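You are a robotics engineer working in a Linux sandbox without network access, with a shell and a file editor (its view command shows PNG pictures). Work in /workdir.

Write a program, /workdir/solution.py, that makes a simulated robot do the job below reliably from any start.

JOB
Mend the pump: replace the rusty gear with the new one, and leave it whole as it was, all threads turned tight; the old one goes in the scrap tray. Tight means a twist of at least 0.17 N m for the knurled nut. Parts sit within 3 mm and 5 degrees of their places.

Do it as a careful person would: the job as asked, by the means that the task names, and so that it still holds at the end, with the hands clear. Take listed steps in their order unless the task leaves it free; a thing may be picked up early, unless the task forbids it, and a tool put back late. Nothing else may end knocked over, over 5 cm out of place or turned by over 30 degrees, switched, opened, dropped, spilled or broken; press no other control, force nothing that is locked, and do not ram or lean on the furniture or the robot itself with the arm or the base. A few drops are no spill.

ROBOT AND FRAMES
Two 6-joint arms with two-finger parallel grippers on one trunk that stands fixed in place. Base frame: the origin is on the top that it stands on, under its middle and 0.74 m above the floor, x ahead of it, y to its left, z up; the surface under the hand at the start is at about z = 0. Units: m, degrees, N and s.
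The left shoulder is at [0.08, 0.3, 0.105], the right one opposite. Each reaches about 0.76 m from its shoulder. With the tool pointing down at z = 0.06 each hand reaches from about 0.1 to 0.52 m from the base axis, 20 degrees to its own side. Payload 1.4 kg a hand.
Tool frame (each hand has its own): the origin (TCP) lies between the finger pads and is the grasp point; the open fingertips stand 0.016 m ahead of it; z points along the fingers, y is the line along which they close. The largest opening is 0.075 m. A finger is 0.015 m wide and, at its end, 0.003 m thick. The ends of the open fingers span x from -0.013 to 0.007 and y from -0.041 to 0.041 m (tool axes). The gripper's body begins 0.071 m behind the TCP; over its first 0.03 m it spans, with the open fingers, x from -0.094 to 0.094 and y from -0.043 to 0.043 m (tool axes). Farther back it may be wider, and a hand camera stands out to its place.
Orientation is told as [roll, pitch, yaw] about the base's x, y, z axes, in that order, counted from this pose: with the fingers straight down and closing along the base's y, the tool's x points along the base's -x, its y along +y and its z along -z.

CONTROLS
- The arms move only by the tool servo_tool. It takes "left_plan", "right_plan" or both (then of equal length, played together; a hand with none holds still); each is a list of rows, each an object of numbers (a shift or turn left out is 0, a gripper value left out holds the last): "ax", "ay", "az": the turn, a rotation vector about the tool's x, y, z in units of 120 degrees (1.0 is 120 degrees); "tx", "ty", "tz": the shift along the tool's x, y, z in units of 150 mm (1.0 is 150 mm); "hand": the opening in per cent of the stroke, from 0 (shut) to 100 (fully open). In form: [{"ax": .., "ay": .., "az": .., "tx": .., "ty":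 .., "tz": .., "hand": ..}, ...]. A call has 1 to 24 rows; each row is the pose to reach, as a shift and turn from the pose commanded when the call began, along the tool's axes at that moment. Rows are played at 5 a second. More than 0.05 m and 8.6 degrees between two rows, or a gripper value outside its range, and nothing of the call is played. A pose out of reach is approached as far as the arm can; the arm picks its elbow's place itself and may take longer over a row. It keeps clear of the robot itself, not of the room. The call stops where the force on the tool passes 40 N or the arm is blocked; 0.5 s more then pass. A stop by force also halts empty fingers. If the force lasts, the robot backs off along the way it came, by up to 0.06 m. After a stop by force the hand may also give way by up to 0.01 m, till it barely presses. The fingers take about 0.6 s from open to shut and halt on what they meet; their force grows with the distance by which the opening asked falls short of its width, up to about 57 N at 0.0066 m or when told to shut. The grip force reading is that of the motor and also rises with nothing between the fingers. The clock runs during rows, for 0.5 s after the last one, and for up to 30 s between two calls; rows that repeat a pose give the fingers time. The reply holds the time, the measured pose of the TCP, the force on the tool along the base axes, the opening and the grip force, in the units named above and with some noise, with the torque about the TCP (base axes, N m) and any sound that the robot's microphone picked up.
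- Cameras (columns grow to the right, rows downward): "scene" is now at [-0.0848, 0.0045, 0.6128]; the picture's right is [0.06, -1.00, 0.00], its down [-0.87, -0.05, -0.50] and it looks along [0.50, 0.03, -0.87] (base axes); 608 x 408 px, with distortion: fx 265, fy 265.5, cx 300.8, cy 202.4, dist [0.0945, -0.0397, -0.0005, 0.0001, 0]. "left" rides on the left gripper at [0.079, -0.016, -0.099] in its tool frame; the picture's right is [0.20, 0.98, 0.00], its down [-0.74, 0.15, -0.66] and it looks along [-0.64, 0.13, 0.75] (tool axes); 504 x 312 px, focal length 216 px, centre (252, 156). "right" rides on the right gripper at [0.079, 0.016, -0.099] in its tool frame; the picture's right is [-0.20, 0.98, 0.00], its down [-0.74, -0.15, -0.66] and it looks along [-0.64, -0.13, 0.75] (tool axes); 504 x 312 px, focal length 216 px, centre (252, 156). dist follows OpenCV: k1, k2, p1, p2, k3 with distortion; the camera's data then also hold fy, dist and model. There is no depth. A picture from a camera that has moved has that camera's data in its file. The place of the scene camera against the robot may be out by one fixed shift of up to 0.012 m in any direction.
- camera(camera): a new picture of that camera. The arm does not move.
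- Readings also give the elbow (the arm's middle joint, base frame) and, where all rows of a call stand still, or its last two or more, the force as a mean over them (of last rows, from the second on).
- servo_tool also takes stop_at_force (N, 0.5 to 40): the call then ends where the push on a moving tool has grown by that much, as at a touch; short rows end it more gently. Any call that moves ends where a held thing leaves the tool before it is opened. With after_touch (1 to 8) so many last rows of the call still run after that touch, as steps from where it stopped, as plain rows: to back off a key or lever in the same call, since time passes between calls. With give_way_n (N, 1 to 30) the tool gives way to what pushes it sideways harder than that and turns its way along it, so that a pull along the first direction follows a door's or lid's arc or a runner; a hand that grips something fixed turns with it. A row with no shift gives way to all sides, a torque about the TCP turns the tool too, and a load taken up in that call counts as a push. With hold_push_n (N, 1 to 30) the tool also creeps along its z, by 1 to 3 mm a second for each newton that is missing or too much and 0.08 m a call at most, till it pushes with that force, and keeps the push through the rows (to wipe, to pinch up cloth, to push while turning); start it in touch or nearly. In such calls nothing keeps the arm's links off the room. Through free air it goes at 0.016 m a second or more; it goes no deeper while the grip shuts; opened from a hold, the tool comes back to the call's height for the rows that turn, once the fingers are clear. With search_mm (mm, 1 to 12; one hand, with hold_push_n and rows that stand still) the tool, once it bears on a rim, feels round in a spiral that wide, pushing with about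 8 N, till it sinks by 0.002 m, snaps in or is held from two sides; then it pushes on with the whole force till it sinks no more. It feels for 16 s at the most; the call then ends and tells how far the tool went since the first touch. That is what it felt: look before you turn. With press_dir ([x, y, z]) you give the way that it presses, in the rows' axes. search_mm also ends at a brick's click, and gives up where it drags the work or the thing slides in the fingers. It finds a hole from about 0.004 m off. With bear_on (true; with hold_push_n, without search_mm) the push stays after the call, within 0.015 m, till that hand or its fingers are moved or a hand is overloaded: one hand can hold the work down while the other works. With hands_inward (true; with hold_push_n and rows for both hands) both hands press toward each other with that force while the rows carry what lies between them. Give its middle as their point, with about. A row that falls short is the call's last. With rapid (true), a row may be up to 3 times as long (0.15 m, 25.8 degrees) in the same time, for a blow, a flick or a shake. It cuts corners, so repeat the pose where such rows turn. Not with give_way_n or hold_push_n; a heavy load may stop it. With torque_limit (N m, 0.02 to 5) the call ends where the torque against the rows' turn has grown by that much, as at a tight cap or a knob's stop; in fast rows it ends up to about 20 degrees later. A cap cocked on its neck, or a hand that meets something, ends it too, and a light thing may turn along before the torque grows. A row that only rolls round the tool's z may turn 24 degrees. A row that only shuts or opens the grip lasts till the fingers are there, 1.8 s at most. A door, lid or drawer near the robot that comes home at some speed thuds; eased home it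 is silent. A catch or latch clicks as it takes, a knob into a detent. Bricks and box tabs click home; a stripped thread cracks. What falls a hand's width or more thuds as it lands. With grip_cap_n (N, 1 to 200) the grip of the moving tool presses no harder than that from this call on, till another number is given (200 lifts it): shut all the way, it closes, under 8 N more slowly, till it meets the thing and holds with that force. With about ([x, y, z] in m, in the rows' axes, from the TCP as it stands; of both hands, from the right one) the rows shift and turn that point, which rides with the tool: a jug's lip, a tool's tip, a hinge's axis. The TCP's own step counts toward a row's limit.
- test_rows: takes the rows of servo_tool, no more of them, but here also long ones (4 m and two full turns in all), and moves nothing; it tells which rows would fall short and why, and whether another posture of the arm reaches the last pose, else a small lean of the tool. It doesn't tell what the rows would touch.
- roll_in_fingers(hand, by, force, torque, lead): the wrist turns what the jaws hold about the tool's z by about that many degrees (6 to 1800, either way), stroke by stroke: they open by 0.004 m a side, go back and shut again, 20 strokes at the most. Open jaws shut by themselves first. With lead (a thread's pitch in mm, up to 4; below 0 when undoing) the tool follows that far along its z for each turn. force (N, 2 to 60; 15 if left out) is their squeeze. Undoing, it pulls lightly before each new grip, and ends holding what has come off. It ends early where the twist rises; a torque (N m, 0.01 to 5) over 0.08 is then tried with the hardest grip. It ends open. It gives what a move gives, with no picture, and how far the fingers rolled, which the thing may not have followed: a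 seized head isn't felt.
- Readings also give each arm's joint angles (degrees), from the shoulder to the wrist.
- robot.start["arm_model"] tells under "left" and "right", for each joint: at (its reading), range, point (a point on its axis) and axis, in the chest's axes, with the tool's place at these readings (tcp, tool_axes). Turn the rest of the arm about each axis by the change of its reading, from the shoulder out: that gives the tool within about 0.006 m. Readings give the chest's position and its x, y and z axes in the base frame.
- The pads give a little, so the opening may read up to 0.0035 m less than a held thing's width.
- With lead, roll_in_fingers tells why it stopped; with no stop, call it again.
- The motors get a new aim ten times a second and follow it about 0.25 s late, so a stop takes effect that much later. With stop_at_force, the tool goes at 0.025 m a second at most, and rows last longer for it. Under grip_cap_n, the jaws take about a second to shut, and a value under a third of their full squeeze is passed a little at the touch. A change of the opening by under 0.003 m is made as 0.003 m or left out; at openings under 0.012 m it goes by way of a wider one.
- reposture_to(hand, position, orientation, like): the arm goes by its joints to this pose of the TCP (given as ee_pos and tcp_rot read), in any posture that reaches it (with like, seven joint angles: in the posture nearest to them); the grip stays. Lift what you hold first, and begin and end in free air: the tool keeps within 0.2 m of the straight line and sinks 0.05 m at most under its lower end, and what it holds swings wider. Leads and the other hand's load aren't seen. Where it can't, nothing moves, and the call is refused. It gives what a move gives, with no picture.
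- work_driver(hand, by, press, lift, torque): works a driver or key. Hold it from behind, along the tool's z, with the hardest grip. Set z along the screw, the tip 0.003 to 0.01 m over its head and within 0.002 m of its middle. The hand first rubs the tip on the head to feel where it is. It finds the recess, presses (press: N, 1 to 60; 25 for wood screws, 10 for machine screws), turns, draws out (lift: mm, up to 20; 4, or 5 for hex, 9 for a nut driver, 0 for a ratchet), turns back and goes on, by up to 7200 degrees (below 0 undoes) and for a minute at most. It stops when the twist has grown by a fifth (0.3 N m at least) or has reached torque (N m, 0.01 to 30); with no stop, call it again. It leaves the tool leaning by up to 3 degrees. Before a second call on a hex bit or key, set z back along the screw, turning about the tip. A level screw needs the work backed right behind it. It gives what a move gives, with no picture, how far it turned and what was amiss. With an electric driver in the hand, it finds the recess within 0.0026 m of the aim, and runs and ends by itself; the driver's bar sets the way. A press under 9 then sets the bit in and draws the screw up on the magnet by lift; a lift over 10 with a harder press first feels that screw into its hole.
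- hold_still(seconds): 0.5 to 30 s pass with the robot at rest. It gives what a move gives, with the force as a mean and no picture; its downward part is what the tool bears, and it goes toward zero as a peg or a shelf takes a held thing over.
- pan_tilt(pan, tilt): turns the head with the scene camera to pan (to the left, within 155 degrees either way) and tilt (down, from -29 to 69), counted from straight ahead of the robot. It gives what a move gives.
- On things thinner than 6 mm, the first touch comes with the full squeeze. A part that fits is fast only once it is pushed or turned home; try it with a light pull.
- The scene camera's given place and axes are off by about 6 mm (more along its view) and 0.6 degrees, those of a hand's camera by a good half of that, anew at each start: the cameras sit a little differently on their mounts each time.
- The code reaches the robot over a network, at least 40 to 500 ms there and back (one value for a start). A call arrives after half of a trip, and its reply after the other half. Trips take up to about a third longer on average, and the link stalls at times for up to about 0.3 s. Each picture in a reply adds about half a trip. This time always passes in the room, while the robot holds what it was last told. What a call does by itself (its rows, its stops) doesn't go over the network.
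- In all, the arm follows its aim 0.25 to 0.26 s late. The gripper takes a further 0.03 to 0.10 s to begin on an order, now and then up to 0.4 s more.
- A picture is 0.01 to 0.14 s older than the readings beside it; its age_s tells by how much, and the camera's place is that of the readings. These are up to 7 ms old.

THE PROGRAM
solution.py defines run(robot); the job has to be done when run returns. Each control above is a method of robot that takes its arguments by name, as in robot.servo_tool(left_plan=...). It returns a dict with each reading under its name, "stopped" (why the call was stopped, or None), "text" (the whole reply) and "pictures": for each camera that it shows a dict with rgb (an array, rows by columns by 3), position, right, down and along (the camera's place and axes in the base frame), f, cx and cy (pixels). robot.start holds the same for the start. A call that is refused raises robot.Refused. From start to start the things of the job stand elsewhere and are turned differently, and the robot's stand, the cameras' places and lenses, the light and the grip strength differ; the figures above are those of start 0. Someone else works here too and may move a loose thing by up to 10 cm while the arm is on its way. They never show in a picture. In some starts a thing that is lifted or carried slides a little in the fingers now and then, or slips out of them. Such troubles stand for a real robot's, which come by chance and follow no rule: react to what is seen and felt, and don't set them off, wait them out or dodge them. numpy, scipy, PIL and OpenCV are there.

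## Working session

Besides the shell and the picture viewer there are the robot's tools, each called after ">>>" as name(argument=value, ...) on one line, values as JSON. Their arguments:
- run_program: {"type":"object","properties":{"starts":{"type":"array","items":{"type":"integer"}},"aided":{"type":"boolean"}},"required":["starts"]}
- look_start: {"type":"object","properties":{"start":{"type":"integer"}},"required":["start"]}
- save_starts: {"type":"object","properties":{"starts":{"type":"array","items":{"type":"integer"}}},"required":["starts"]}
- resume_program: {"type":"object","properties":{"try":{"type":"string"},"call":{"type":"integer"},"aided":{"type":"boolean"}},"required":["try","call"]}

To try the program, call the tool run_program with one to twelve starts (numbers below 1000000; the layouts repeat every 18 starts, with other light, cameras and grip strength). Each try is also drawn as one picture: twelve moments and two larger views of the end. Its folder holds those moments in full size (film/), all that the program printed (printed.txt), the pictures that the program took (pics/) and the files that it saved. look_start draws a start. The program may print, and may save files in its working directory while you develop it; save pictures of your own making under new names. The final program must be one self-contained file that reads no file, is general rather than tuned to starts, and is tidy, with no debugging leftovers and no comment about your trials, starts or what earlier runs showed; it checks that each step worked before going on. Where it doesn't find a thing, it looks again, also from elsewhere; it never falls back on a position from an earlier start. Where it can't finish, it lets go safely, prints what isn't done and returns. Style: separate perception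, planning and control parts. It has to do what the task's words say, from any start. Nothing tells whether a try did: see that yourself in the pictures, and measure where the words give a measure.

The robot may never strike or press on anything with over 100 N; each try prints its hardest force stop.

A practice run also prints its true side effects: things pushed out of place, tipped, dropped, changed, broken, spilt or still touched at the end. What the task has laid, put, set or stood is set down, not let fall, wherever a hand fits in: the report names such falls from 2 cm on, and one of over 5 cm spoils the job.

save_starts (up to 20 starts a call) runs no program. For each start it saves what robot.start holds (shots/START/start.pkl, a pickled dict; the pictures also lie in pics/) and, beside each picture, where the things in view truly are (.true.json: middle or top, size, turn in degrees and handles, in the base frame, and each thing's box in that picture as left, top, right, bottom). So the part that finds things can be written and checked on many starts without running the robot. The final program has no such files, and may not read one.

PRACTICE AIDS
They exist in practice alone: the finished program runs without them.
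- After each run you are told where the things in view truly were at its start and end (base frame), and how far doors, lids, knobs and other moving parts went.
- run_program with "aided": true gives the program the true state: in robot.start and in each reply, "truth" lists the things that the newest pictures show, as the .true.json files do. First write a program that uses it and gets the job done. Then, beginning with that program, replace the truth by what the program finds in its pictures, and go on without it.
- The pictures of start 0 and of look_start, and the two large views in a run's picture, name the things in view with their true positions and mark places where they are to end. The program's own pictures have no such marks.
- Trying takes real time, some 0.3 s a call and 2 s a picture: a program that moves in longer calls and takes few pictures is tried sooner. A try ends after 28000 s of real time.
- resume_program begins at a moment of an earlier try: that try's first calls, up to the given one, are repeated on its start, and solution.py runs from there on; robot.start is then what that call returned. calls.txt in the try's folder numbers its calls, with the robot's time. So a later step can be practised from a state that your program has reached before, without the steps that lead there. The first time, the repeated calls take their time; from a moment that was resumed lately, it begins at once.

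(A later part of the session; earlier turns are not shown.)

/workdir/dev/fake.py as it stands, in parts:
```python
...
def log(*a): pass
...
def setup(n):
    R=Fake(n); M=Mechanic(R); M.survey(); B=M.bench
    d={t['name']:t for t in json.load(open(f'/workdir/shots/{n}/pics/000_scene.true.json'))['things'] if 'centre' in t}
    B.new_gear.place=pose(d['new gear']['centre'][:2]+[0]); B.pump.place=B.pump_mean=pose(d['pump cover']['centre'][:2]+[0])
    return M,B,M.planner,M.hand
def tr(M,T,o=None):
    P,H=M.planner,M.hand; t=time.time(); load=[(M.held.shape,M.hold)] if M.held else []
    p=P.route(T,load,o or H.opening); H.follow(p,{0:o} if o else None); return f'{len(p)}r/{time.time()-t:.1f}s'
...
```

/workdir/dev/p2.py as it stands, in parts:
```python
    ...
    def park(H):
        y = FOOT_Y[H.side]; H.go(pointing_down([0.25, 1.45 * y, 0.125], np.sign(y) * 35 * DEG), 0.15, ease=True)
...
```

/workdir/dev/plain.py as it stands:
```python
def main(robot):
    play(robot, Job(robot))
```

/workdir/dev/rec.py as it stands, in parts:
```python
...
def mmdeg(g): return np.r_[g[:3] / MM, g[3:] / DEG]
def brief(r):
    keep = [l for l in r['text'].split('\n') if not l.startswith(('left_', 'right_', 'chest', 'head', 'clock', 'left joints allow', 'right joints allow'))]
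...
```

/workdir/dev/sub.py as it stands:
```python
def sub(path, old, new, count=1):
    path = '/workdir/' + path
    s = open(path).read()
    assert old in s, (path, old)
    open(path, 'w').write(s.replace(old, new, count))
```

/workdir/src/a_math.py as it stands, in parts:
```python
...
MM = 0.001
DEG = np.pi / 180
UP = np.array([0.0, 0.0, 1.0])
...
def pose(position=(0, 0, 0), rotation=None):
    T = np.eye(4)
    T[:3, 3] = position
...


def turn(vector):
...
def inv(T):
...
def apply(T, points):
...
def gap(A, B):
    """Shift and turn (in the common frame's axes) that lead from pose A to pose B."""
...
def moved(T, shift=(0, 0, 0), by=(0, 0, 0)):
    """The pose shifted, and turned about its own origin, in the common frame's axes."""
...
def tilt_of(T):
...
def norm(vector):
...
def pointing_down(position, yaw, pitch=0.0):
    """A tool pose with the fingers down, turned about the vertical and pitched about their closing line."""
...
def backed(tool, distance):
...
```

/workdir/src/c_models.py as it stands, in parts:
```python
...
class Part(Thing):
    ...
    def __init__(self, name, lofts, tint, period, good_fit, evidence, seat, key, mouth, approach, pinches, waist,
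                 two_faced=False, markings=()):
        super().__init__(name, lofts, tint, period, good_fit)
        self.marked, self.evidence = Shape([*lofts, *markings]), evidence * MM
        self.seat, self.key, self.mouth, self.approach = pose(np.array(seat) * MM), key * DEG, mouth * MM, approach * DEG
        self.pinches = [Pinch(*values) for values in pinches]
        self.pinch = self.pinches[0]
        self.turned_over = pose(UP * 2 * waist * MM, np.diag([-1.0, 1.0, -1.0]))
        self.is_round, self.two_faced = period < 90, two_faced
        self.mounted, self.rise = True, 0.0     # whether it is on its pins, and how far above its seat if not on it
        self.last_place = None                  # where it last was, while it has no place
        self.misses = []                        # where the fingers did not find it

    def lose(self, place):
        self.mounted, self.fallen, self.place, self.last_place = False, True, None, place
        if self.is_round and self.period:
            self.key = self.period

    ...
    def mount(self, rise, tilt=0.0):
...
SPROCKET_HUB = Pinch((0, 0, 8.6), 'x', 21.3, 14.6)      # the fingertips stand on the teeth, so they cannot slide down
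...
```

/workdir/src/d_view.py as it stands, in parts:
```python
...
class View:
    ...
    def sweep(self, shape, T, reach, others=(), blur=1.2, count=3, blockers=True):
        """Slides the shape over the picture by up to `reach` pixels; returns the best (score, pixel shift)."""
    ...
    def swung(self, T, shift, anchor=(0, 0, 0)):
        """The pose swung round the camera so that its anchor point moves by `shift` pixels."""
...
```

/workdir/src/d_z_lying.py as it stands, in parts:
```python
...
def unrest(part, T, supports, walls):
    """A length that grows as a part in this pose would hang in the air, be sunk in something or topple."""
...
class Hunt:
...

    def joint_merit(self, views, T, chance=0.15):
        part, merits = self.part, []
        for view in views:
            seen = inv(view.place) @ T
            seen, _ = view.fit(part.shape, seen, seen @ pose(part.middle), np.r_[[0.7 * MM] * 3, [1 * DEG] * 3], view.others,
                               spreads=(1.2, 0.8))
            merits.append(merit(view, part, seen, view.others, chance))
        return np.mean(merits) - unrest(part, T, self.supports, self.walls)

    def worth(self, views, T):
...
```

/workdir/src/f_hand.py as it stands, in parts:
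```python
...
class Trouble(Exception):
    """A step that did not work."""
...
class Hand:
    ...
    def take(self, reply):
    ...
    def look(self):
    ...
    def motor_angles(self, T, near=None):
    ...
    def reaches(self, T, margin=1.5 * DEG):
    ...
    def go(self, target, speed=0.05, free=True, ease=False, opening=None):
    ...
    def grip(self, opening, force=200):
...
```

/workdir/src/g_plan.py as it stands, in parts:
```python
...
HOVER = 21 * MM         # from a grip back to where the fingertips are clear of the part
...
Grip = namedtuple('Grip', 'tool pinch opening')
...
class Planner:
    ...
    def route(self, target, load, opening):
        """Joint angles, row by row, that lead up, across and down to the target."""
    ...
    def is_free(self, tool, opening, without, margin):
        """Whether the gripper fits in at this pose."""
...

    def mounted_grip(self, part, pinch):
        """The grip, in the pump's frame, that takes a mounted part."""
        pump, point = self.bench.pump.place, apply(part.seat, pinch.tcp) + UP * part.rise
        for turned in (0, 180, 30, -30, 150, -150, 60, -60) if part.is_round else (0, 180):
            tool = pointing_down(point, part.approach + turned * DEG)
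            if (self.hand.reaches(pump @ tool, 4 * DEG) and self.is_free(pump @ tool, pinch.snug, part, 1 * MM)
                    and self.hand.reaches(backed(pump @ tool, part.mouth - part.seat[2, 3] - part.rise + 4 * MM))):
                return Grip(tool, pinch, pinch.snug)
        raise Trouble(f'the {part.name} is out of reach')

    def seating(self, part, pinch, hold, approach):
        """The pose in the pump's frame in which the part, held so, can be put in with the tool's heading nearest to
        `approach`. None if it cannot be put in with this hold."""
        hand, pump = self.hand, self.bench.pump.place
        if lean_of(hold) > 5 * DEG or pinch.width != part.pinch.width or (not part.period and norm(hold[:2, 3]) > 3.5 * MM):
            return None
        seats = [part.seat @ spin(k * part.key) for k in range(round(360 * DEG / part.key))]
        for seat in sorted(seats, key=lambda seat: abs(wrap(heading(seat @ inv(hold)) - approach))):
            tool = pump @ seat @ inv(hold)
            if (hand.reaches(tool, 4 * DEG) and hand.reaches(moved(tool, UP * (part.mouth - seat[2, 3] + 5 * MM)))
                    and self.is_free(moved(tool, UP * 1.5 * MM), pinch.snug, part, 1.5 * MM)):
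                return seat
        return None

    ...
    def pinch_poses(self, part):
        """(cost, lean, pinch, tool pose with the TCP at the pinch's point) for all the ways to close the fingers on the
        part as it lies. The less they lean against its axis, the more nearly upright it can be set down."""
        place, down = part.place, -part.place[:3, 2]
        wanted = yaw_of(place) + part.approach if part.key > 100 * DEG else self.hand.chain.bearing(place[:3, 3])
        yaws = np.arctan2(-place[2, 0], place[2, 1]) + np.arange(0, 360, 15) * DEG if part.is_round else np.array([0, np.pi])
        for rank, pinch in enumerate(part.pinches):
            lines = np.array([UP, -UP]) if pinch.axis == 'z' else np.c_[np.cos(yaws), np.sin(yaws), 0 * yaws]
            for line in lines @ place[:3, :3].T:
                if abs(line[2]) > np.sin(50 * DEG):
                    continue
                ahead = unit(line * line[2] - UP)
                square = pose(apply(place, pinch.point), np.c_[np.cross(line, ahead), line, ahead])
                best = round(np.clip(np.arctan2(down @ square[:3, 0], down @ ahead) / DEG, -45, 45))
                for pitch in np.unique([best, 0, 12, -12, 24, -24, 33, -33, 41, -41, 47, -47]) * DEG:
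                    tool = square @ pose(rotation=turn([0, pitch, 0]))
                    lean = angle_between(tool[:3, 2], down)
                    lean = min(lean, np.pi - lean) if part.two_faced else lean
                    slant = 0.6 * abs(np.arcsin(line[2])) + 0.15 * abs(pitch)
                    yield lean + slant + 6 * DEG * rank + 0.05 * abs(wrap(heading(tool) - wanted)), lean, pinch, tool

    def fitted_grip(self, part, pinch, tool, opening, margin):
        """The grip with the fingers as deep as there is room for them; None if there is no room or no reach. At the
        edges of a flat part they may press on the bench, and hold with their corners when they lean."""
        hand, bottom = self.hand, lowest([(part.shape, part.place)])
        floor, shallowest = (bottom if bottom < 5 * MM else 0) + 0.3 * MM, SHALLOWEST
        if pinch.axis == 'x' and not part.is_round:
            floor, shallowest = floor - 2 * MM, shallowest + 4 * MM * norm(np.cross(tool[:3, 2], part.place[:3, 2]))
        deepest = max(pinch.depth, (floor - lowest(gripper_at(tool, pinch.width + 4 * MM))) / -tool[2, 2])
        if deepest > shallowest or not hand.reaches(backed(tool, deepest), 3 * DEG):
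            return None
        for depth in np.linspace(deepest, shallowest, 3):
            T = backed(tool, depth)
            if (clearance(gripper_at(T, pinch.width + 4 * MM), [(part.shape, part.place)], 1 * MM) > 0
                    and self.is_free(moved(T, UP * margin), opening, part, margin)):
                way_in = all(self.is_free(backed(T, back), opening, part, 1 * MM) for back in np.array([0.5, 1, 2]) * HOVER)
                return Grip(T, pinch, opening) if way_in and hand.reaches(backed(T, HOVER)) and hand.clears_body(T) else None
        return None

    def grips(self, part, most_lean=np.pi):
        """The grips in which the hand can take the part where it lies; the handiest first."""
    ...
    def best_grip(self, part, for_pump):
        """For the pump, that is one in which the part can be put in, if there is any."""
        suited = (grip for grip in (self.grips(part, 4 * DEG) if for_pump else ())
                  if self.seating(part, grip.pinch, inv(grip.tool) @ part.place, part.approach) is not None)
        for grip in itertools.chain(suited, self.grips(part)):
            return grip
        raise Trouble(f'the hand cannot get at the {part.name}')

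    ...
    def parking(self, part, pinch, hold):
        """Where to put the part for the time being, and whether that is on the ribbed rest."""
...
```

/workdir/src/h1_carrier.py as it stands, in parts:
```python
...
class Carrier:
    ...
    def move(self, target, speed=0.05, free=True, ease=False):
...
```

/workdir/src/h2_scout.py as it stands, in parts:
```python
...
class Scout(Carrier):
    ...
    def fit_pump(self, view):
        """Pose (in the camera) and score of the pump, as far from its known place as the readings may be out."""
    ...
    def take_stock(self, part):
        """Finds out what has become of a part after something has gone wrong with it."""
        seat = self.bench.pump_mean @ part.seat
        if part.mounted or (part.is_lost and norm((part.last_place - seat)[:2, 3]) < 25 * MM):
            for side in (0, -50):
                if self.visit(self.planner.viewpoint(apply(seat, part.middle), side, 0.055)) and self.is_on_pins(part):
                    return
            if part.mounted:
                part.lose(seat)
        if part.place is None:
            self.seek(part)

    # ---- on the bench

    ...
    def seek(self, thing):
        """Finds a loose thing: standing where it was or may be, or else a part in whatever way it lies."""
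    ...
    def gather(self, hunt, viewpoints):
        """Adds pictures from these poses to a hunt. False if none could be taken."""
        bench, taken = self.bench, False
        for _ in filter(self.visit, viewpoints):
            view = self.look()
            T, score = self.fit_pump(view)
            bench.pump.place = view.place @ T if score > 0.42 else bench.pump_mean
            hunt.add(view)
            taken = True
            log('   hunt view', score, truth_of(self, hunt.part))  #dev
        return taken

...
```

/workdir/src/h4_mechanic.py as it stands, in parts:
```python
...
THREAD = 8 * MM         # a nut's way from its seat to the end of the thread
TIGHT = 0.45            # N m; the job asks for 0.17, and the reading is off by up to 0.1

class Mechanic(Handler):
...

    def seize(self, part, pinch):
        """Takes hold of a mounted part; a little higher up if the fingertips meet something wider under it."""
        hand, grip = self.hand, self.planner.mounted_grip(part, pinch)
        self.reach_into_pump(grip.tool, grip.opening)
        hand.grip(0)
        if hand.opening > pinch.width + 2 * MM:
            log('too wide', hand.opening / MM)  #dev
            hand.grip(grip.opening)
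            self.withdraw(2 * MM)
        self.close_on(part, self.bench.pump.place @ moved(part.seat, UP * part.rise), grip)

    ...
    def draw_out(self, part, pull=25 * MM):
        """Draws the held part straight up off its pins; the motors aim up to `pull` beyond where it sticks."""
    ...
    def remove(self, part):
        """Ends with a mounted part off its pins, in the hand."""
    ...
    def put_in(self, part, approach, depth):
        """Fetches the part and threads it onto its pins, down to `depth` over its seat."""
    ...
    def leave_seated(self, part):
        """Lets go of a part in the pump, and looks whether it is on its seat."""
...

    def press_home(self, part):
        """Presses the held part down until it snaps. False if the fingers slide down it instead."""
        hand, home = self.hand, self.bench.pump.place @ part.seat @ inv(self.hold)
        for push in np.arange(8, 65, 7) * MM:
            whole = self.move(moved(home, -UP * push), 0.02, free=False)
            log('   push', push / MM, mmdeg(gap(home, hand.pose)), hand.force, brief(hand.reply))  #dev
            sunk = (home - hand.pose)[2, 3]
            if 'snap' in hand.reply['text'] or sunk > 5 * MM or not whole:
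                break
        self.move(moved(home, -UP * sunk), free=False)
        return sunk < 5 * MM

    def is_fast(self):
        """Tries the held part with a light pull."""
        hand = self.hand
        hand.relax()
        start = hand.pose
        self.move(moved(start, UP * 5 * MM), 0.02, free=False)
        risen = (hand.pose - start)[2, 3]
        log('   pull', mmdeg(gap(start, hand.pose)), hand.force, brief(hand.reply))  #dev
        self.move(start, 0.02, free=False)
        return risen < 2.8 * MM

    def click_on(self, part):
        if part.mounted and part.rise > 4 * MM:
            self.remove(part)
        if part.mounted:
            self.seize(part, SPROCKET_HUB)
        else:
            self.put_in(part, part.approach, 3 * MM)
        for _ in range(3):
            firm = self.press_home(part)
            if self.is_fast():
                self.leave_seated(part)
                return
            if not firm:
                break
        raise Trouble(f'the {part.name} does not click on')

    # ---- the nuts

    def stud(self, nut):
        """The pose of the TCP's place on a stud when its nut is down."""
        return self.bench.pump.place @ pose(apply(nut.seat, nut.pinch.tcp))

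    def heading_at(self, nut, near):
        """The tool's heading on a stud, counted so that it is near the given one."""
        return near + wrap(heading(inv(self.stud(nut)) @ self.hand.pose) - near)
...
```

View /tmp/a.png

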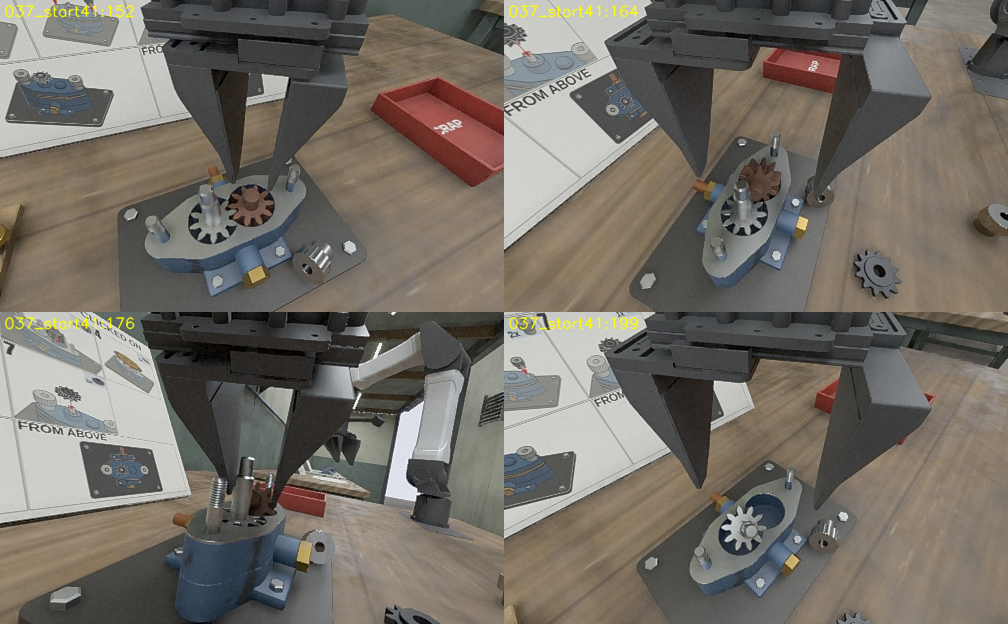

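```bash
cd /workdir; sed -n '/===== 13/,/===== 14/p' runs/037_start35/log.txt | grep -v "in hand\|travelled\|  pump\|settled\|CHECKP\| lead " | cut -c1-170 | awk 'NR>14' | cut -c1-160 | tail -52
```

```text
367    stroke 48.08 7.29 at [-0.21 -0.45  8.34] o 23.2 F [ 4.  -3.3  1.3] M [ 0.13 -0.04 -0.04] lag 0.37 722.3 
368    stroke -131.92 4.29 at [0.91 0.88 8.64] o 23.2 F [ 6.9 -7.7  4.9] M [0.27 0.34 0.1 ] lag -0.03 725.2 
369    stroke 48.08 6.67 at [1.61 1.84 6.38] o 23.0 F [ 5.1 -3.6  2.3] M [ 0.18  0.26 -0.04] lag 0.17 729.4 
370    stroke -131.92 3.67 at [-0.97 -1.81  6.62] o 23.0 F [ 3.9 -4.   3.9] M [-0.27 -0.19  0.  ] lag -0.75 732.1 
371    stroke 48.08 6.04 at [-1.21 -1.45  6.56] o 23.3 F [ 3.3 -2.3  1. ] M [-0.05 -0.15  0.01] lag 0.27 736.3 
372    stroke -131.92 3.04 at [1.42 1.58 6.76] o 23.2 F [ 3.3 -2.5  1.9] M [0.09 0.11 0.01] lag -0.38 739.0 
373    stroke 48.08 5.42 at [-0.53 -0.94  5.74] o 23.3 F [ 3.8 -2.9  1.6] M [ 0.11 -0.02 -0.03] lag 0.2 743.2 
374    stroke -131.92 2.42 at [1.01 0.79 5.94] o 23.3 F [ 3.9 -3.3  2.6] M [-0.07  0.15  0.06] lag -0.53 745.9 
375    stroke 48.08 4.79 at [0.17 0.05 4.02] o 23.3 F [ 4.1 -4.2  1.7] M [ 0.16  0.05 -0.02] lag 0.53 750.2 
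376    stroke -131.92 1.79 at [0.52 0.09 4.24] o 23.3 F [ 4.  -4.9  1.7] M [-0.01  0.09  0.04] lag -0.55 752.8 
377    stroke 48.08 4.17 at [0.5  0.64 4.36] o 23.2 F [ 4.6 -3.5  0.9] M [ 0.09 -0.01 -0.02] lag 0.34 757.1 
378    stroke -131.92 1.17 at [-0.28 -0.51  4.62] o 23.2 F [ 2.5 -2.3  1.9] M [-0.22  0.05  0.05] lag -0.55 760.6 
379    stroke 48.08 3.54 at [0.2  0.05 3.87] o 23.2 F [ 4.2 -3.2  1.1] M [ 0.08  0.03 -0.01] lag 0.49 764.9 
380    stroke -131.92 0.54 at [ 0.12 -0.02  4.33] o 23.2 F [ 8.  -7.1  3.7] M [0.21 0.46 0.03] lag -0.22 767.5 
381    stroke 48.08 2.92 at [1.91 2.05 2.48] o 23.0 F [ 4.2 -3.3  1.3] M [ 0.12  0.05 -0.07] lag 0.5 771.6 
382    stroke -131.92 -0.08 at [-1.47 -1.99  2.62] o 23.0 F [ 6.4 -5.8  3.7] M [0.25 0.42 0.06] lag -0.56 774.3 
383    stroke 48.08 2.29 at [-1.   -1.24  1.74] o 23.2 F [ 5.6 -4.6  1.1] M [ 0.35  0.23 -0.1 ] lag 0.13 778.5 
384    stroke 28.08 -0.71 at [-0.81  0.12  0.73] o 23.2 F [-5.2  2.5 -0.6] M [0.29 0.13 0.06] lag -0.6 779.8 
385    stroke 8.08 -0.71 at [-1.84  0.05  0.71] o 23.3 F [-8.2  6.7  0. ] M [-0.31 -0.22  0.1 ] lag -0.71 781.0 
386    stroke -11.92 -0.71 at [-1.84  0.71  1.24] o 23.2 F [-3.8  3.  -0.8] M [-0.12 -0.14  0.08] lag -0.68 782.2 
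387    stroke -31.92 -0.71 at [-1.63  1.04  1.28] o 23.2 F [-2.9  3.  -0.2] M [0.06 0.13 0.06] lag -0.57 783.5 
388    stroke -51.92 -0.71 at [-1.18  1.14  1.23] o 23.2 F [ 3.5 -2.3  4.5] M [-0.09 -0.11  0.06] lag -0.69 784.7 
389    stroke -71.92 -0.71 at [-0.54  1.51  1.86] o 23.2 F [ 4.7 -5.   2.6] M [0.14 0.29 0.12] lag -0.24 786.0 
390    stroke -91.92 -0.71 at [-0.16  1.3   1.87] o 23.3 F [ 8.  -9.   4.7] M [0.25 0.21 0.08] lag -0.41 787.2 
391    stroke -111.92 -0.71 at [0.86 1.45 1.93] o 23.2 F [ 5.3 -4.1  2.2] M [0.17 0.37 0.08] lag -0.12 788.4 
392    stroke -131.92 -0.71 at [1.02 0.79 1.73] o 23.2 F [ 3.7 -2.4  1.6] M [-0.22 -0.09  0.06] lag -0.74 789.7 
393    stroke 48.08 1.67 at [-0.11  0.05  1.84] o 23.3 F [ 4.9 -2.9  0.3] M [ 0.14  0.11 -0.06] lag 0.73 794.0 
394    stroke 28.08 -1.33 at [-0.3   0.02  1.11] o 23.3 F [-3.6  2.6  0.1] M [0.15 0.18 0.06] lag -0.63 795.2 
395    stroke 8.08 -1.33 at [-0.73  0.73  1.2 ] o 23.3 F [-4.6  3.1  0.3] M [-0.09 -0.16  0.11] lag -0.21 796.4 
396    stroke -11.92 -1.33 at [-0.45  0.51  1.41] o 23.3 F [-2.6  2.1  0. ] M [0.01 0.11 0.1 ] lag -0.49 797.6 
397    stroke -31.92 -1.33 at [-0.93  0.62  1.45] o 23.3 F [-3.3  3.2 -0.8] M [0.04 0.17 0.05] lag -0.67 798.9 
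398    stroke -51.92 -1.33 at [-0.49  0.43  1.41] o 23.3 F [ 1.3 -1.3  4.6] M [-0.26  0.09  0.1 ] lag -0.37 800.2 
399    stroke -71.92 -1.33 at [-0.25  0.34  2.22] o 23.3 F [ 9.5 -6.5  4.8] M [0.08 0.36 0.07] lag -0.37 801.6 
400    stroke -91.92 -1.33 at [-0.07  0.39  2.16] o 23.2 F [ 5.1 -4.6  3.3] M [-0.03  0.34  0.1 ] lag -0.6 802.8 
401    stroke -111.92 -1.33 at [0.07 0.25 2.12] o 23.2 F [ 4.1 -1.6  1.6] M [-0.14  0.33  0.  ] lag -0.33 804.0 
402    stroke -131.92 -1.33 at [-0.17 -0.    1.93] o 23.3 F [ 4.8 -4.5  3.6] M [-0.02  0.22  0.05] lag -0.69 805.3 
403    stroke 48.08 1.04 at [-0.81 -1.13  1.86] o 23.3 F [ 2.9 -3.3  1.7] M [ 0.08  0.04 -0.05] lag 0.4 809.5 
404    stroke 28.08 -1.96 at [-1.2  -0.38  1.14] o 23.3 F [-5.4  4.8  0. ] M [-0.12  0.06  0.06] lag -0.61 810.8 
405    stroke 8.08 -1.96 at [-1.53  0.24  1.3 ] o 23.3 F [-10.2   6.7   1.1] M [-0.12 -0.29  0.08] lag -0.74 812.2 
406    stroke -11.92 -1.96 at [-1.43  0.51  1.34] o 23.3 F [-2.1  2.3  0.9] M [-0.09 -0.2   0.08] lag -0.56 813.4 
407    stroke -31.92 -1.96 at [-1.52  1.12  1.39] o 23.3 F [-4.8  4.2 -0.4] M [-0.22 -0.17  0.08] lag -0.56 814.7 
408    stroke -51.92 -1.96 at [-1.08  1.12  1.33] o 23.3 F [-2.7  3.9  2.2] M [-0.33 -0.03  0.04] lag -0.5 815.9 
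409    stroke -71.92 -1.96 at [-0.58  1.18  2.02] o 23.3 F [ 6.3 -3.4  3.5] M [-0.06  0.23  0.35] lag -2.34 817.1 
410    stroke -76.92 -1.96 at [-0.83  0.81  2.14] o 23.3 F [ 8.2 -7.5  4.3] M [0.16 0.18 0.53] lag -3.56 818.4 
414    rise second nut -0.43 0.44 0.39 T:(340,150,61 y-158 t0) (340,50,61 y63 t0)
414 TROUBLE 3 screw on the second nut | the second nut is not on its seat | screw_on > leave_seated
418    rise second nut 0.04 0.29 0.65 T:(340,150,61 y-158 t0) (340,50,61 y63 t0)
425    stroke 48.0 0.0 at [ 0.1  -0.92  1.74] o 24.6 F [ 3.4 -4.1  1.5] M [ 0.38  0.2  -0.13] lag 0.59 836.5 
426    stroke 28.0 -3.0 at [1.6  0.33 0.92] o 24.5 F [-6.   5.4  0.6] M [0.17 0.1  0.26] lag -1.69 837.7 
427    stroke 8.0 -3.0 at [ 2.08 -0.17  1.04] o 23.2 F [-3.8  3.   0.6] M [0.13 0.11 0.59] lag -4.0 838.9 
431    rise second nut -0.14 0.5 0.61 T:(340,150,61 y-158 t0) (340,50,61 y60 t0)
431 ===== 14 click on the sprocket clock 842.5 cpu 72
```

```bash
cd /workdir
python3 - <<'E'
exec(open('/workdir/dev/sub.py').read())
# 1. hunt views
sub('src/h2_scout.py', """        bench, taken = self.bench, False
        for _ in filter(self.visit, viewpoints):
            view = self.look()
            T, score = self.fit_pump(view)
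            bench.pump.place = view.place @ T if score > 0.42 else bench.pump_mean
""", """        pump, taken = self.bench.pump, False
        pump.place = self.bench.pump_mean
        for _ in filter(self.visit, viewpoints):
            view = self.look()
            T, score = self.fit_pump(view)
            if score > 0.42:
                view.place = pump.place @ inv(T)
""")
sub('src/d_z_lying.py', """    def joint_merit(self, views, T, chance=0.15):
        part, merits = self.part, []
        for view in views:
            seen = inv(view.place) @ T
""", """    def joint_merit(self, views, T, chance=0.15):
        \"\"\"The mean merit of a pose in pictures whose own places are a little out, less its unrest.\"\"\"
        part, merits = self.part, []
        for view in views:
            seen = inv(view.place) @ T
            pixels = int(3 * MM * view.focal[0] / norm(seen[:3, 3])) + 1
            for _, shift in view.sweep(part.marked, seen, pixels, view.others, count=1):
                seen = view.swung(seen, shift, part.middle)
""")
# 2. look again after any trouble with a fallen part
sub('src/h2_scout.py', """        if part.place is None:
            self.seek(part)

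    # ---- on the bench""", """        if part.place is None or part.fallen:
            self.seek(part)

    # ---- on the bench""")
# 3. grips: closed fingers, and a route
sub('src/g_plan.py', """                    and self.is_free(moved(T, UP * margin), opening, part, margin)):""",
"""                    and self.is_free(moved(T, UP * margin), opening, part, margin)
                    and self.is_free(moved(T, UP * margin), pinch.width, part, 1 * MM)):""")
sub('src/g_plan.py', """        for grip in itertools.chain(suited, self.grips(part)):
            return grip
""", """        for grip in itertools.islice(itertools.chain(suited, self.grips(part)), 15):
            with suppress(Trouble):
                self.route(backed(grip.tool, 2 * HOVER), [], grip.opening)
                return grip
""")
# 4. slanted grips at the pump
sub('src/g_plan.py', '''    def mounted_grip(self, part, pinch):
        """The grip, in the pump's frame, that takes a mounted part."""
        pump, point = self.bench.pump.place, apply(part.seat, pinch.tcp) + UP * part.rise
        for turned in (0, 180, 30, -30, 150, -150, 60, -60) if part.is_round else (0, 180):
            tool = pointing_down(point, part.approach + turned * DEG)
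            if (''', '''    def mounted_grip(self, part, pinch, pitches=(0,)):
        """The grip, in the pump's frame, that takes a mounted part, with the first of these pitches that will do."""
        pump, point = self.bench.pump.place, apply(part.seat, pinch.point) + UP * part.rise
        turns = (0, 180, 30, -30, 150, -150, 60, -60) if part.is_round else (0, 180)
        for pitch, turned in itertools.product(pitches, turns):
            tool = backed(pitched(pointing_down(point, part.approach + turned * DEG), pitch * DEG), pinch.depth)
            if (''')
sub('src/g_plan.py', "self.hand.reaches(backed(pump @ tool, part.mouth - part.seat[2, 3] - part.rise + 4 * MM))):", "self.hand.reaches(moved(pump @ tool, UP * (part.mouth - part.seat[2, 3] - part.rise + 4 * MM)))):")
sub('src/g_plan.py', "tool = square @ pose(rotation=turn([0, pitch, 0]))", "tool = pitched(square, pitch)")
E
grep -n "def backed" -B8 -A8 src/a_math.py; sed -n 1,25p src/a_math.py
```

```text
100-    """A tool pose with the fingers down, turned about the vertical and pitched about their closing line."""
101-    return pose(position, turn(UP * yaw) @ TOOL_DOWN @ turn([0, pitch, 0]))
102-
103-
104-def heading(tool):
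105-    return yaw_of(tool[:3, :3] @ TOOL_DOWN)
106-
107-
108:def backed(tool, distance):
109-    return tool @ pose([0, 0, -distance])
110-
111-
112-def read_pose(reply, side):
113-    """A hand's pose as its readings give it."""
114-    turned = Rotation.from_euler('xyz', reply[side + '_tcp_rot'], degrees=True).as_matrix()
115-    return pose(reply[side + '_ee_pos'], turned @ TOOL_DOWN)
import itertools
from collections import Counter, namedtuple
from contextlib import suppress
from functools import cached_property, lru_cache, partial

import cv2
import numpy as np
from scipy.spatial.transform import Rotation

MM = 0.001
DEG = np.pi / 180
UP = np.array([0.0, 0.0, 1.0])


# ======================================================================================
# Poses (4 x 4 matrices)
# ======================================================================================

def pose(position=(0, 0, 0), rotation=None):
    T = np.eye(4)
    T[:3, 3] = position
    if rotation is not None:
        T[:3, :3] = rotation
    return T
```

```bash
cd /workdir; python3 - <<'E'
exec(open('/workdir/dev/sub.py').read())
sub('src/g_plan.py', "tool = pitched(square, pitch)", "tool = square @ pose(rotation=turn([0, pitch, 0]))")
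s=open('src/g_plan.py').read()
a=s.index('    def mounted_grip'); b=s.index('    def seating')
s=s[:a]+'''    def mounted_grip(self, part, pinch, pitches=(0,)):
        """The grip, in the pump's frame, that takes a mounted part, with the first of these pitches that will do."""
        hand, point = self.hand, apply(part.seat, pinch.point) + UP * part.rise
        turns = (0, 180, 30, -30, 150, -150, 60, -60) if part.is_round else (0, 180)
        for pitch, turned in itertools.product(pitches, turns):
            tool = backed(pointing_down(point, part.approach + turned * DEG, pitch * DEG), pinch.depth)
            T = self.bench.pump.place @ tool
            if (hand.reaches(T, 4 * DEG) and hand.reaches(moved(T, UP * (part.mouth - part.seat[2, 3] - part.rise + 4 * MM)))
                    and all(self.is_free(backed(T, back), pinch.snug, part, 1 * MM) for back in (0, HOVER))):
                return Grip(tool, pinch, pinch.snug)
        raise Trouble(f'the {part.name} is out of reach')

'''+s[b:]
open('src/g_plan.py','w').write(s)

sub('src/h4_mechanic.py', "    def seize(self, part, pinch):", "    def seize(self, part, pinch, pitches=(0,)):")
sub('src/h4_mechanic.py', "self.planner.mounted_grip(part, pinch)", "self.planner.mounted_grip(part, pinch, pitches)")
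sub('src/h4_mechanic.py', "TIGHT = 0.45 ", "FIRM = 33               # N; the hardest push on the sprocket\nTIGHT = 0.45 ")
s=open('src/h4_mechanic.py').read()
a=s.index('    def press_home'); b=s.index('    def is_fast')
s=s[:a]+'''    def press_home(self, part):
        """Presses the held part down, harder each time, until it snaps."""
        hand, home = self.hand, self.bench.pump.place @ part.seat @ inv(self.hold)
        for push in np.arange(8, 80, 7) * MM:
            whole = self.move(moved(home, -UP * push), 0.02, free=False)
            log('   push', push / MM, mmdeg(gap(home, hand.pose)), hand.force, brief(hand.reply))  #dev
            if 'snap' in hand.reply['text'] or hand.force[2] > FIRM or not whole:
                break
        self.move(home, free=False)

'''+s[b:]
a=s.index('    def click_on'); b=s.index('    # ---- the nuts')
s=s[:a]+'''    def turn_over(self, part):
        """Takes a part off its pins with the fingers so slanted that they can set it down on its other face."""
        self.seize(part, part.pinch, (70, -70, 65, -65, 60, -60, 55, -55))
        self.draw_out(part)
        self.take(part, self.pinch, self.hold @ part.turned_over)
        self.park(part)

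    def click_on(self, part):
        """The sprocket looks the same from both sides but snaps on only one way up, so after a fall it is tried both ways."""
        if part.mounted and part.upside_down:
            self.turn_over(part)
        elif part.mounted and part.rise > 4 * MM:
            self.remove(part)
        if part.mounted:
            self.seize(part, SPROCKET_HUB)
        else:
            self.put_in(part, part.approach, 3 * MM)
        for _ in range(2):
            self.press_home(part)
            if self.is_fast():
                self.leave_seated(part)
                return
        part.upside_down = part.last_place is not None
        raise Trouble(f'the {part.name} does not click on')

'''+s[b:]
open('src/h4_mechanic.py','w').write(s)
sub('src/c_models.py', "        self.last_place = None                  # where it last was, while it has no place\n", "        self.last_place = None                  # where it was when it last got lost\n        self.upside_down = False                # whether a two-faced part is thought to be so\n")
sub('src/c_models.py', "        self.mounted, self.fallen, self.place, self.last_place = False, True, None, place\n", "        self.mounted, self.fallen, self.upside_down = False, True, False\n        self.place, self.last_place = None, place\n")
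E
dev/build.sh dev/plain.py; cat > /tmp/t.py <<'E'
exec(open('/workdir/dev/fake.py').read())
for n in (0,4,6,7,9,12,15,17,1,3):
    M,B,P,H=setup(n); part=B.sprocket; B.new_gear.mount(0)
    try:
        g=P.mounted_grip(part,part.pinch,(70,-70,65,-65,60,-60,55,-55)); T=B.pump.place@g.tool
        r=tr(M,backed(T,.027),part.pinch.snug); H.go(T)
        M.take(part,part.pinch,inv(g.tool)@part.seat@part.turned_over); part.mounted=False
        H.go(moved(T,UP*.016),ease=True)
        place,_=P.parking(part,part.pinch,M.hold)
        r2=tr(M,moved(place@inv(M.hold),UP*.03))
        print(n,np.round(T[:3,2],2),np.round(T[:3,0],2),np.round(H.motor_angles(T)/DEG),r,'park',np.round(place[:3,3]/MM),round(tilt_of(place)/DEG),r2)
    except Trouble as e: print(n,e)
E
OMP_NUM_THREADS=1 python3 /tmp/t.py
```

```text
0 [-0.   -0.94 -0.34] [-0.   -0.34  0.94] [ -9.  26. 123.  56.  22.  64.] 16r/0.2s park [183. 137.  15.] 68 39r/0.3s
4 [-0.   -0.94 -0.34] [-0.   -0.34  0.94] [-11.  19. 134.  55.  23.  59.] 15r/0.1s park [147. 114.  15.] 68 42r/0.3s
6 [-0.   -0.94 -0.34] [-0.   -0.34  0.94] [-11.  19. 134.  55.  23.  59.] 15r/0.1s park [149.   9.  15.] 68 44r/0.4s
7 [-0.   -0.94 -0.34] [-0.   -0.34  0.94] [-11.  19. 134.  56.  23.  59.] 15r/0.1s park [149.   9.  15.] 68 44r/0.3s
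9 [ 0.   -0.94 -0.34] [-0.    0.34 -0.94] [ 17.   2. 133.   7.  26. -49.] 15r/0.1s park [190.  82.  15.] 68 42r/0.3s
12 [ 0.   -0.94 -0.34] [-0.    0.34 -0.94] [ 17.   2. 132.   7.  26. -49.] 15r/0.1s park [190.  82.  15.] 68 42r/0.3s
15 [-0.   -0.94 -0.34] [-0.   -0.34  0.94] [  1.  19. 132.  28.  20.  92.] 15r/0.1s park [183. 102.  15.] 68 39r/0.3s
17 [-0.   -0.94 -0.34] [-0.   -0.34  0.94] [  1.  19. 132.  28.  20.  92.] 15r/0.1s park [183. 102.  15.] 68 39r/0.3s
1 [-0.   -0.94 -0.34] [-0.   -0.34  0.94] [-10.  26. 123.  56.  22.  64.] 16r/0.1s park [183. 137.  15.] 68 39r/0.3s
3 [-0.   -0.94 -0.34] [-0.   -0.34  0.94] [ -9.  26. 123.  56.  22.  64.] 16r/0.2s park [183. 137.  15.] 68 39r/0.3s
```

```bash
cd /workdir && ls && wc -l src/* && cat dev/build.sh dev/final.sh dev/r.py dev/hooks.py dev/plain.py dev/m.py
```

```text
dev
pics
runs
shots
solution.py
src
src_v1
start0
   115 src/a_math.py
   147 src/b_shapes.py
   332 src/c_models.py
   232 src/d_view.py
   179 src/d_z_find.py
   196 src/d_z_lying.py
   129 src/e_arm.py
   190 src/f_hand.py
   272 src/g_plan.py
   118 src/h1_carrier.py
   218 src/h2_scout.py
   126 src/h3_handler.py
   293 src/h4_mechanic.py
    68 src/i_job.py
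  2615 total
#!/bin/bash
cd /workdir; cat src/*.py dev/rec.py dev/hooks.py "$@" > solution.py; python3 -c "import ast;ast.parse(open('solution.py').read())"
#!/bin/bash
cd /workdir; cat src/*.py | grep -v '#dev$' > solution.py; python3 -c "import ast;ast.parse(open('solution.py').read())"
grep -n 'log(\|#dev\|truth\|open(' solution.py | grep -v 'np.log('; awk 'length > 125 {print FILENAME": "FNR": "length}' solution.py; wc -l solution.py
def main(robot):
    job = restore(robot, '035_start62', 't3'); M = job.mechanic; nut = job.bench.nuts[0]
    job.bench.robot = [(robot_shape(M.idle.reply, [M.idle.side]), np.eye(4))]
    global _robot; _robot = robot
    def go(): M.fetch(nut); M.park(nut)
    log(job.attempt(Step('fetch', go, nut)))
def _last_truth(robot):
    for e in reversed(robot.log):
        if e[0] == 'camera': return e[2].get('truth') or []
    return []
_NAMES = {'rusty gear': 'rusty gear', 'new gear': 'new gear', 'wear plate': 'wear plate', 'cover': 'cover', 'first nut': 'nut', 'second nut': 'nut', 'sprocket': 'sprocket', 'scrap tray': 'scrap tray', 'ribbed rest': 'rest'}
def truth_of(M, thing):
    return 'T:' + ' '.join(f"({t['centre'][0]*1e3:.0f},{t['centre'][1]*1e3:.0f},{t['foot_top_z'][0]*1e3:.0f} y{t['yaw']:.0f} t{t['tilt']})" for t in _last_truth(M.robot) if _NAMES.get(thing.name, '?') in t['name'] and 'centre' in t)
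def check_held(M, view):
    T = inv(M.bench.pump.place) @ M.hand.pose @ M.hold
    log('   held at', T[:3, 3] / MM, tilt_of(T) / DEG, 'hold', M.hold[:3, 3] / MM, truth_of(M, M.held))
DROPS = {'chance': 0.0, 'left': 0, 'rng': None, 'only': None}
def inject(M, path):
    """Dev only: lets the load fall on the way, to practise the recovery."""
    D = DROPS
    if not M.held or D['left'] <= 0 or D['rng'].random() > D['chance'] or (D['only'] and M.held.name not in D['only']): return
    D['left'] -= 1; H = M.hand
    k = int(D['rng'].integers(0, len(path))); k = min(k, int(D['rng'].integers(0, len(path)))) if D['rng'].random() < 0.3 else k
    log('INJECT', M.held.name, k, len(path))
    rows = path[:k + 2]
    H.follow(rows + rows[-1:], {max(0, k - 1): H.opening + 12 * MM, len(rows): 0})
    M.check_hold()
    raise Trouble('injected, but caught again')
def on_trouble(job, step, trouble):
    import traceback
    job.n_troubles = getattr(job, 'n_troubles', 0) + 1
    log('TROUBLE', job.n_troubles, step.name, '|', trouble, '|', ' > '.join(f.name for f in traceback.extract_tb(trouble.__traceback__)[1:]))
    if not isinstance(trouble, Trouble): log('CRASH', ''.join(traceback.format_exception(trouble)))
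    checkpoint(job.mechanic.robot, f't{job.n_troubles}', job)
    if job.n_troubles > 24: raise RuntimeError('too many troubles')
def play(robot, job, first=0, last=99, recover=False):
    global _robot; _robot = robot
    import time, traceback
    for k, step in enumerate(job.steps()):
        if first <= k <= last:
            log('=====', k, step.name, 'clock', job.mechanic.hand.reply['clock'], 'cpu', round(time.process_time())); job.at = k
            try:
                if recover and k == first:
                    action = step.action
                    def once(state=[0]):
                        state[0] += 1
                        if state[0] == 1: raise Trouble('resumed')
                        action()
                    step = step._replace(action=once)
                ok = job.attempt(step)
            except Exception:
                log('CRASH', traceback.format_exc()); raise
            if not ok:
                log('GIVE UP', step.name); print('GIVE UP', step.name); job.let_go_safely(); return
            checkpoint(robot, str(k + 1), job)
    log('DONE', job.mechanic.hand.reply['clock']); print('DONE')
def resume(robot, run, cp, last=None):
    job = restore(robot, run, cp)
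    for p in job.bench.parts:
        fresh = [q for q in Bench().parts if q.name == p.name][0]
        for k, v in vars(fresh).items():
            if k in ('marked', 'evidence', 'pinches') and not job.mechanic.held is p or k not in vars(p): setattr(p, k, v)
        p.pinch = p.pinches[0] if job.mechanic.held is not p else p.pinch
        if getattr(p, 'last_at', None) is not None: p.last_place = pose(p.last_at)
    trouble = cp.startswith('t'); first = job.at if trouble else int(cp)
    play(robot, job, first, first if last is None else last, recover=trouble)
    return job
def main(robot):
    play(robot, Job(robot))
def main(robot):
    seed = int(abs(robot.start['left_force'][0] * 1e3 + robot.start['left_ee_pos'][2] * 1e6))
    DROPS.update(chance=0.2, left=3, rng=np.random.default_rng(seed))
    play(robot, Job(robot))
```

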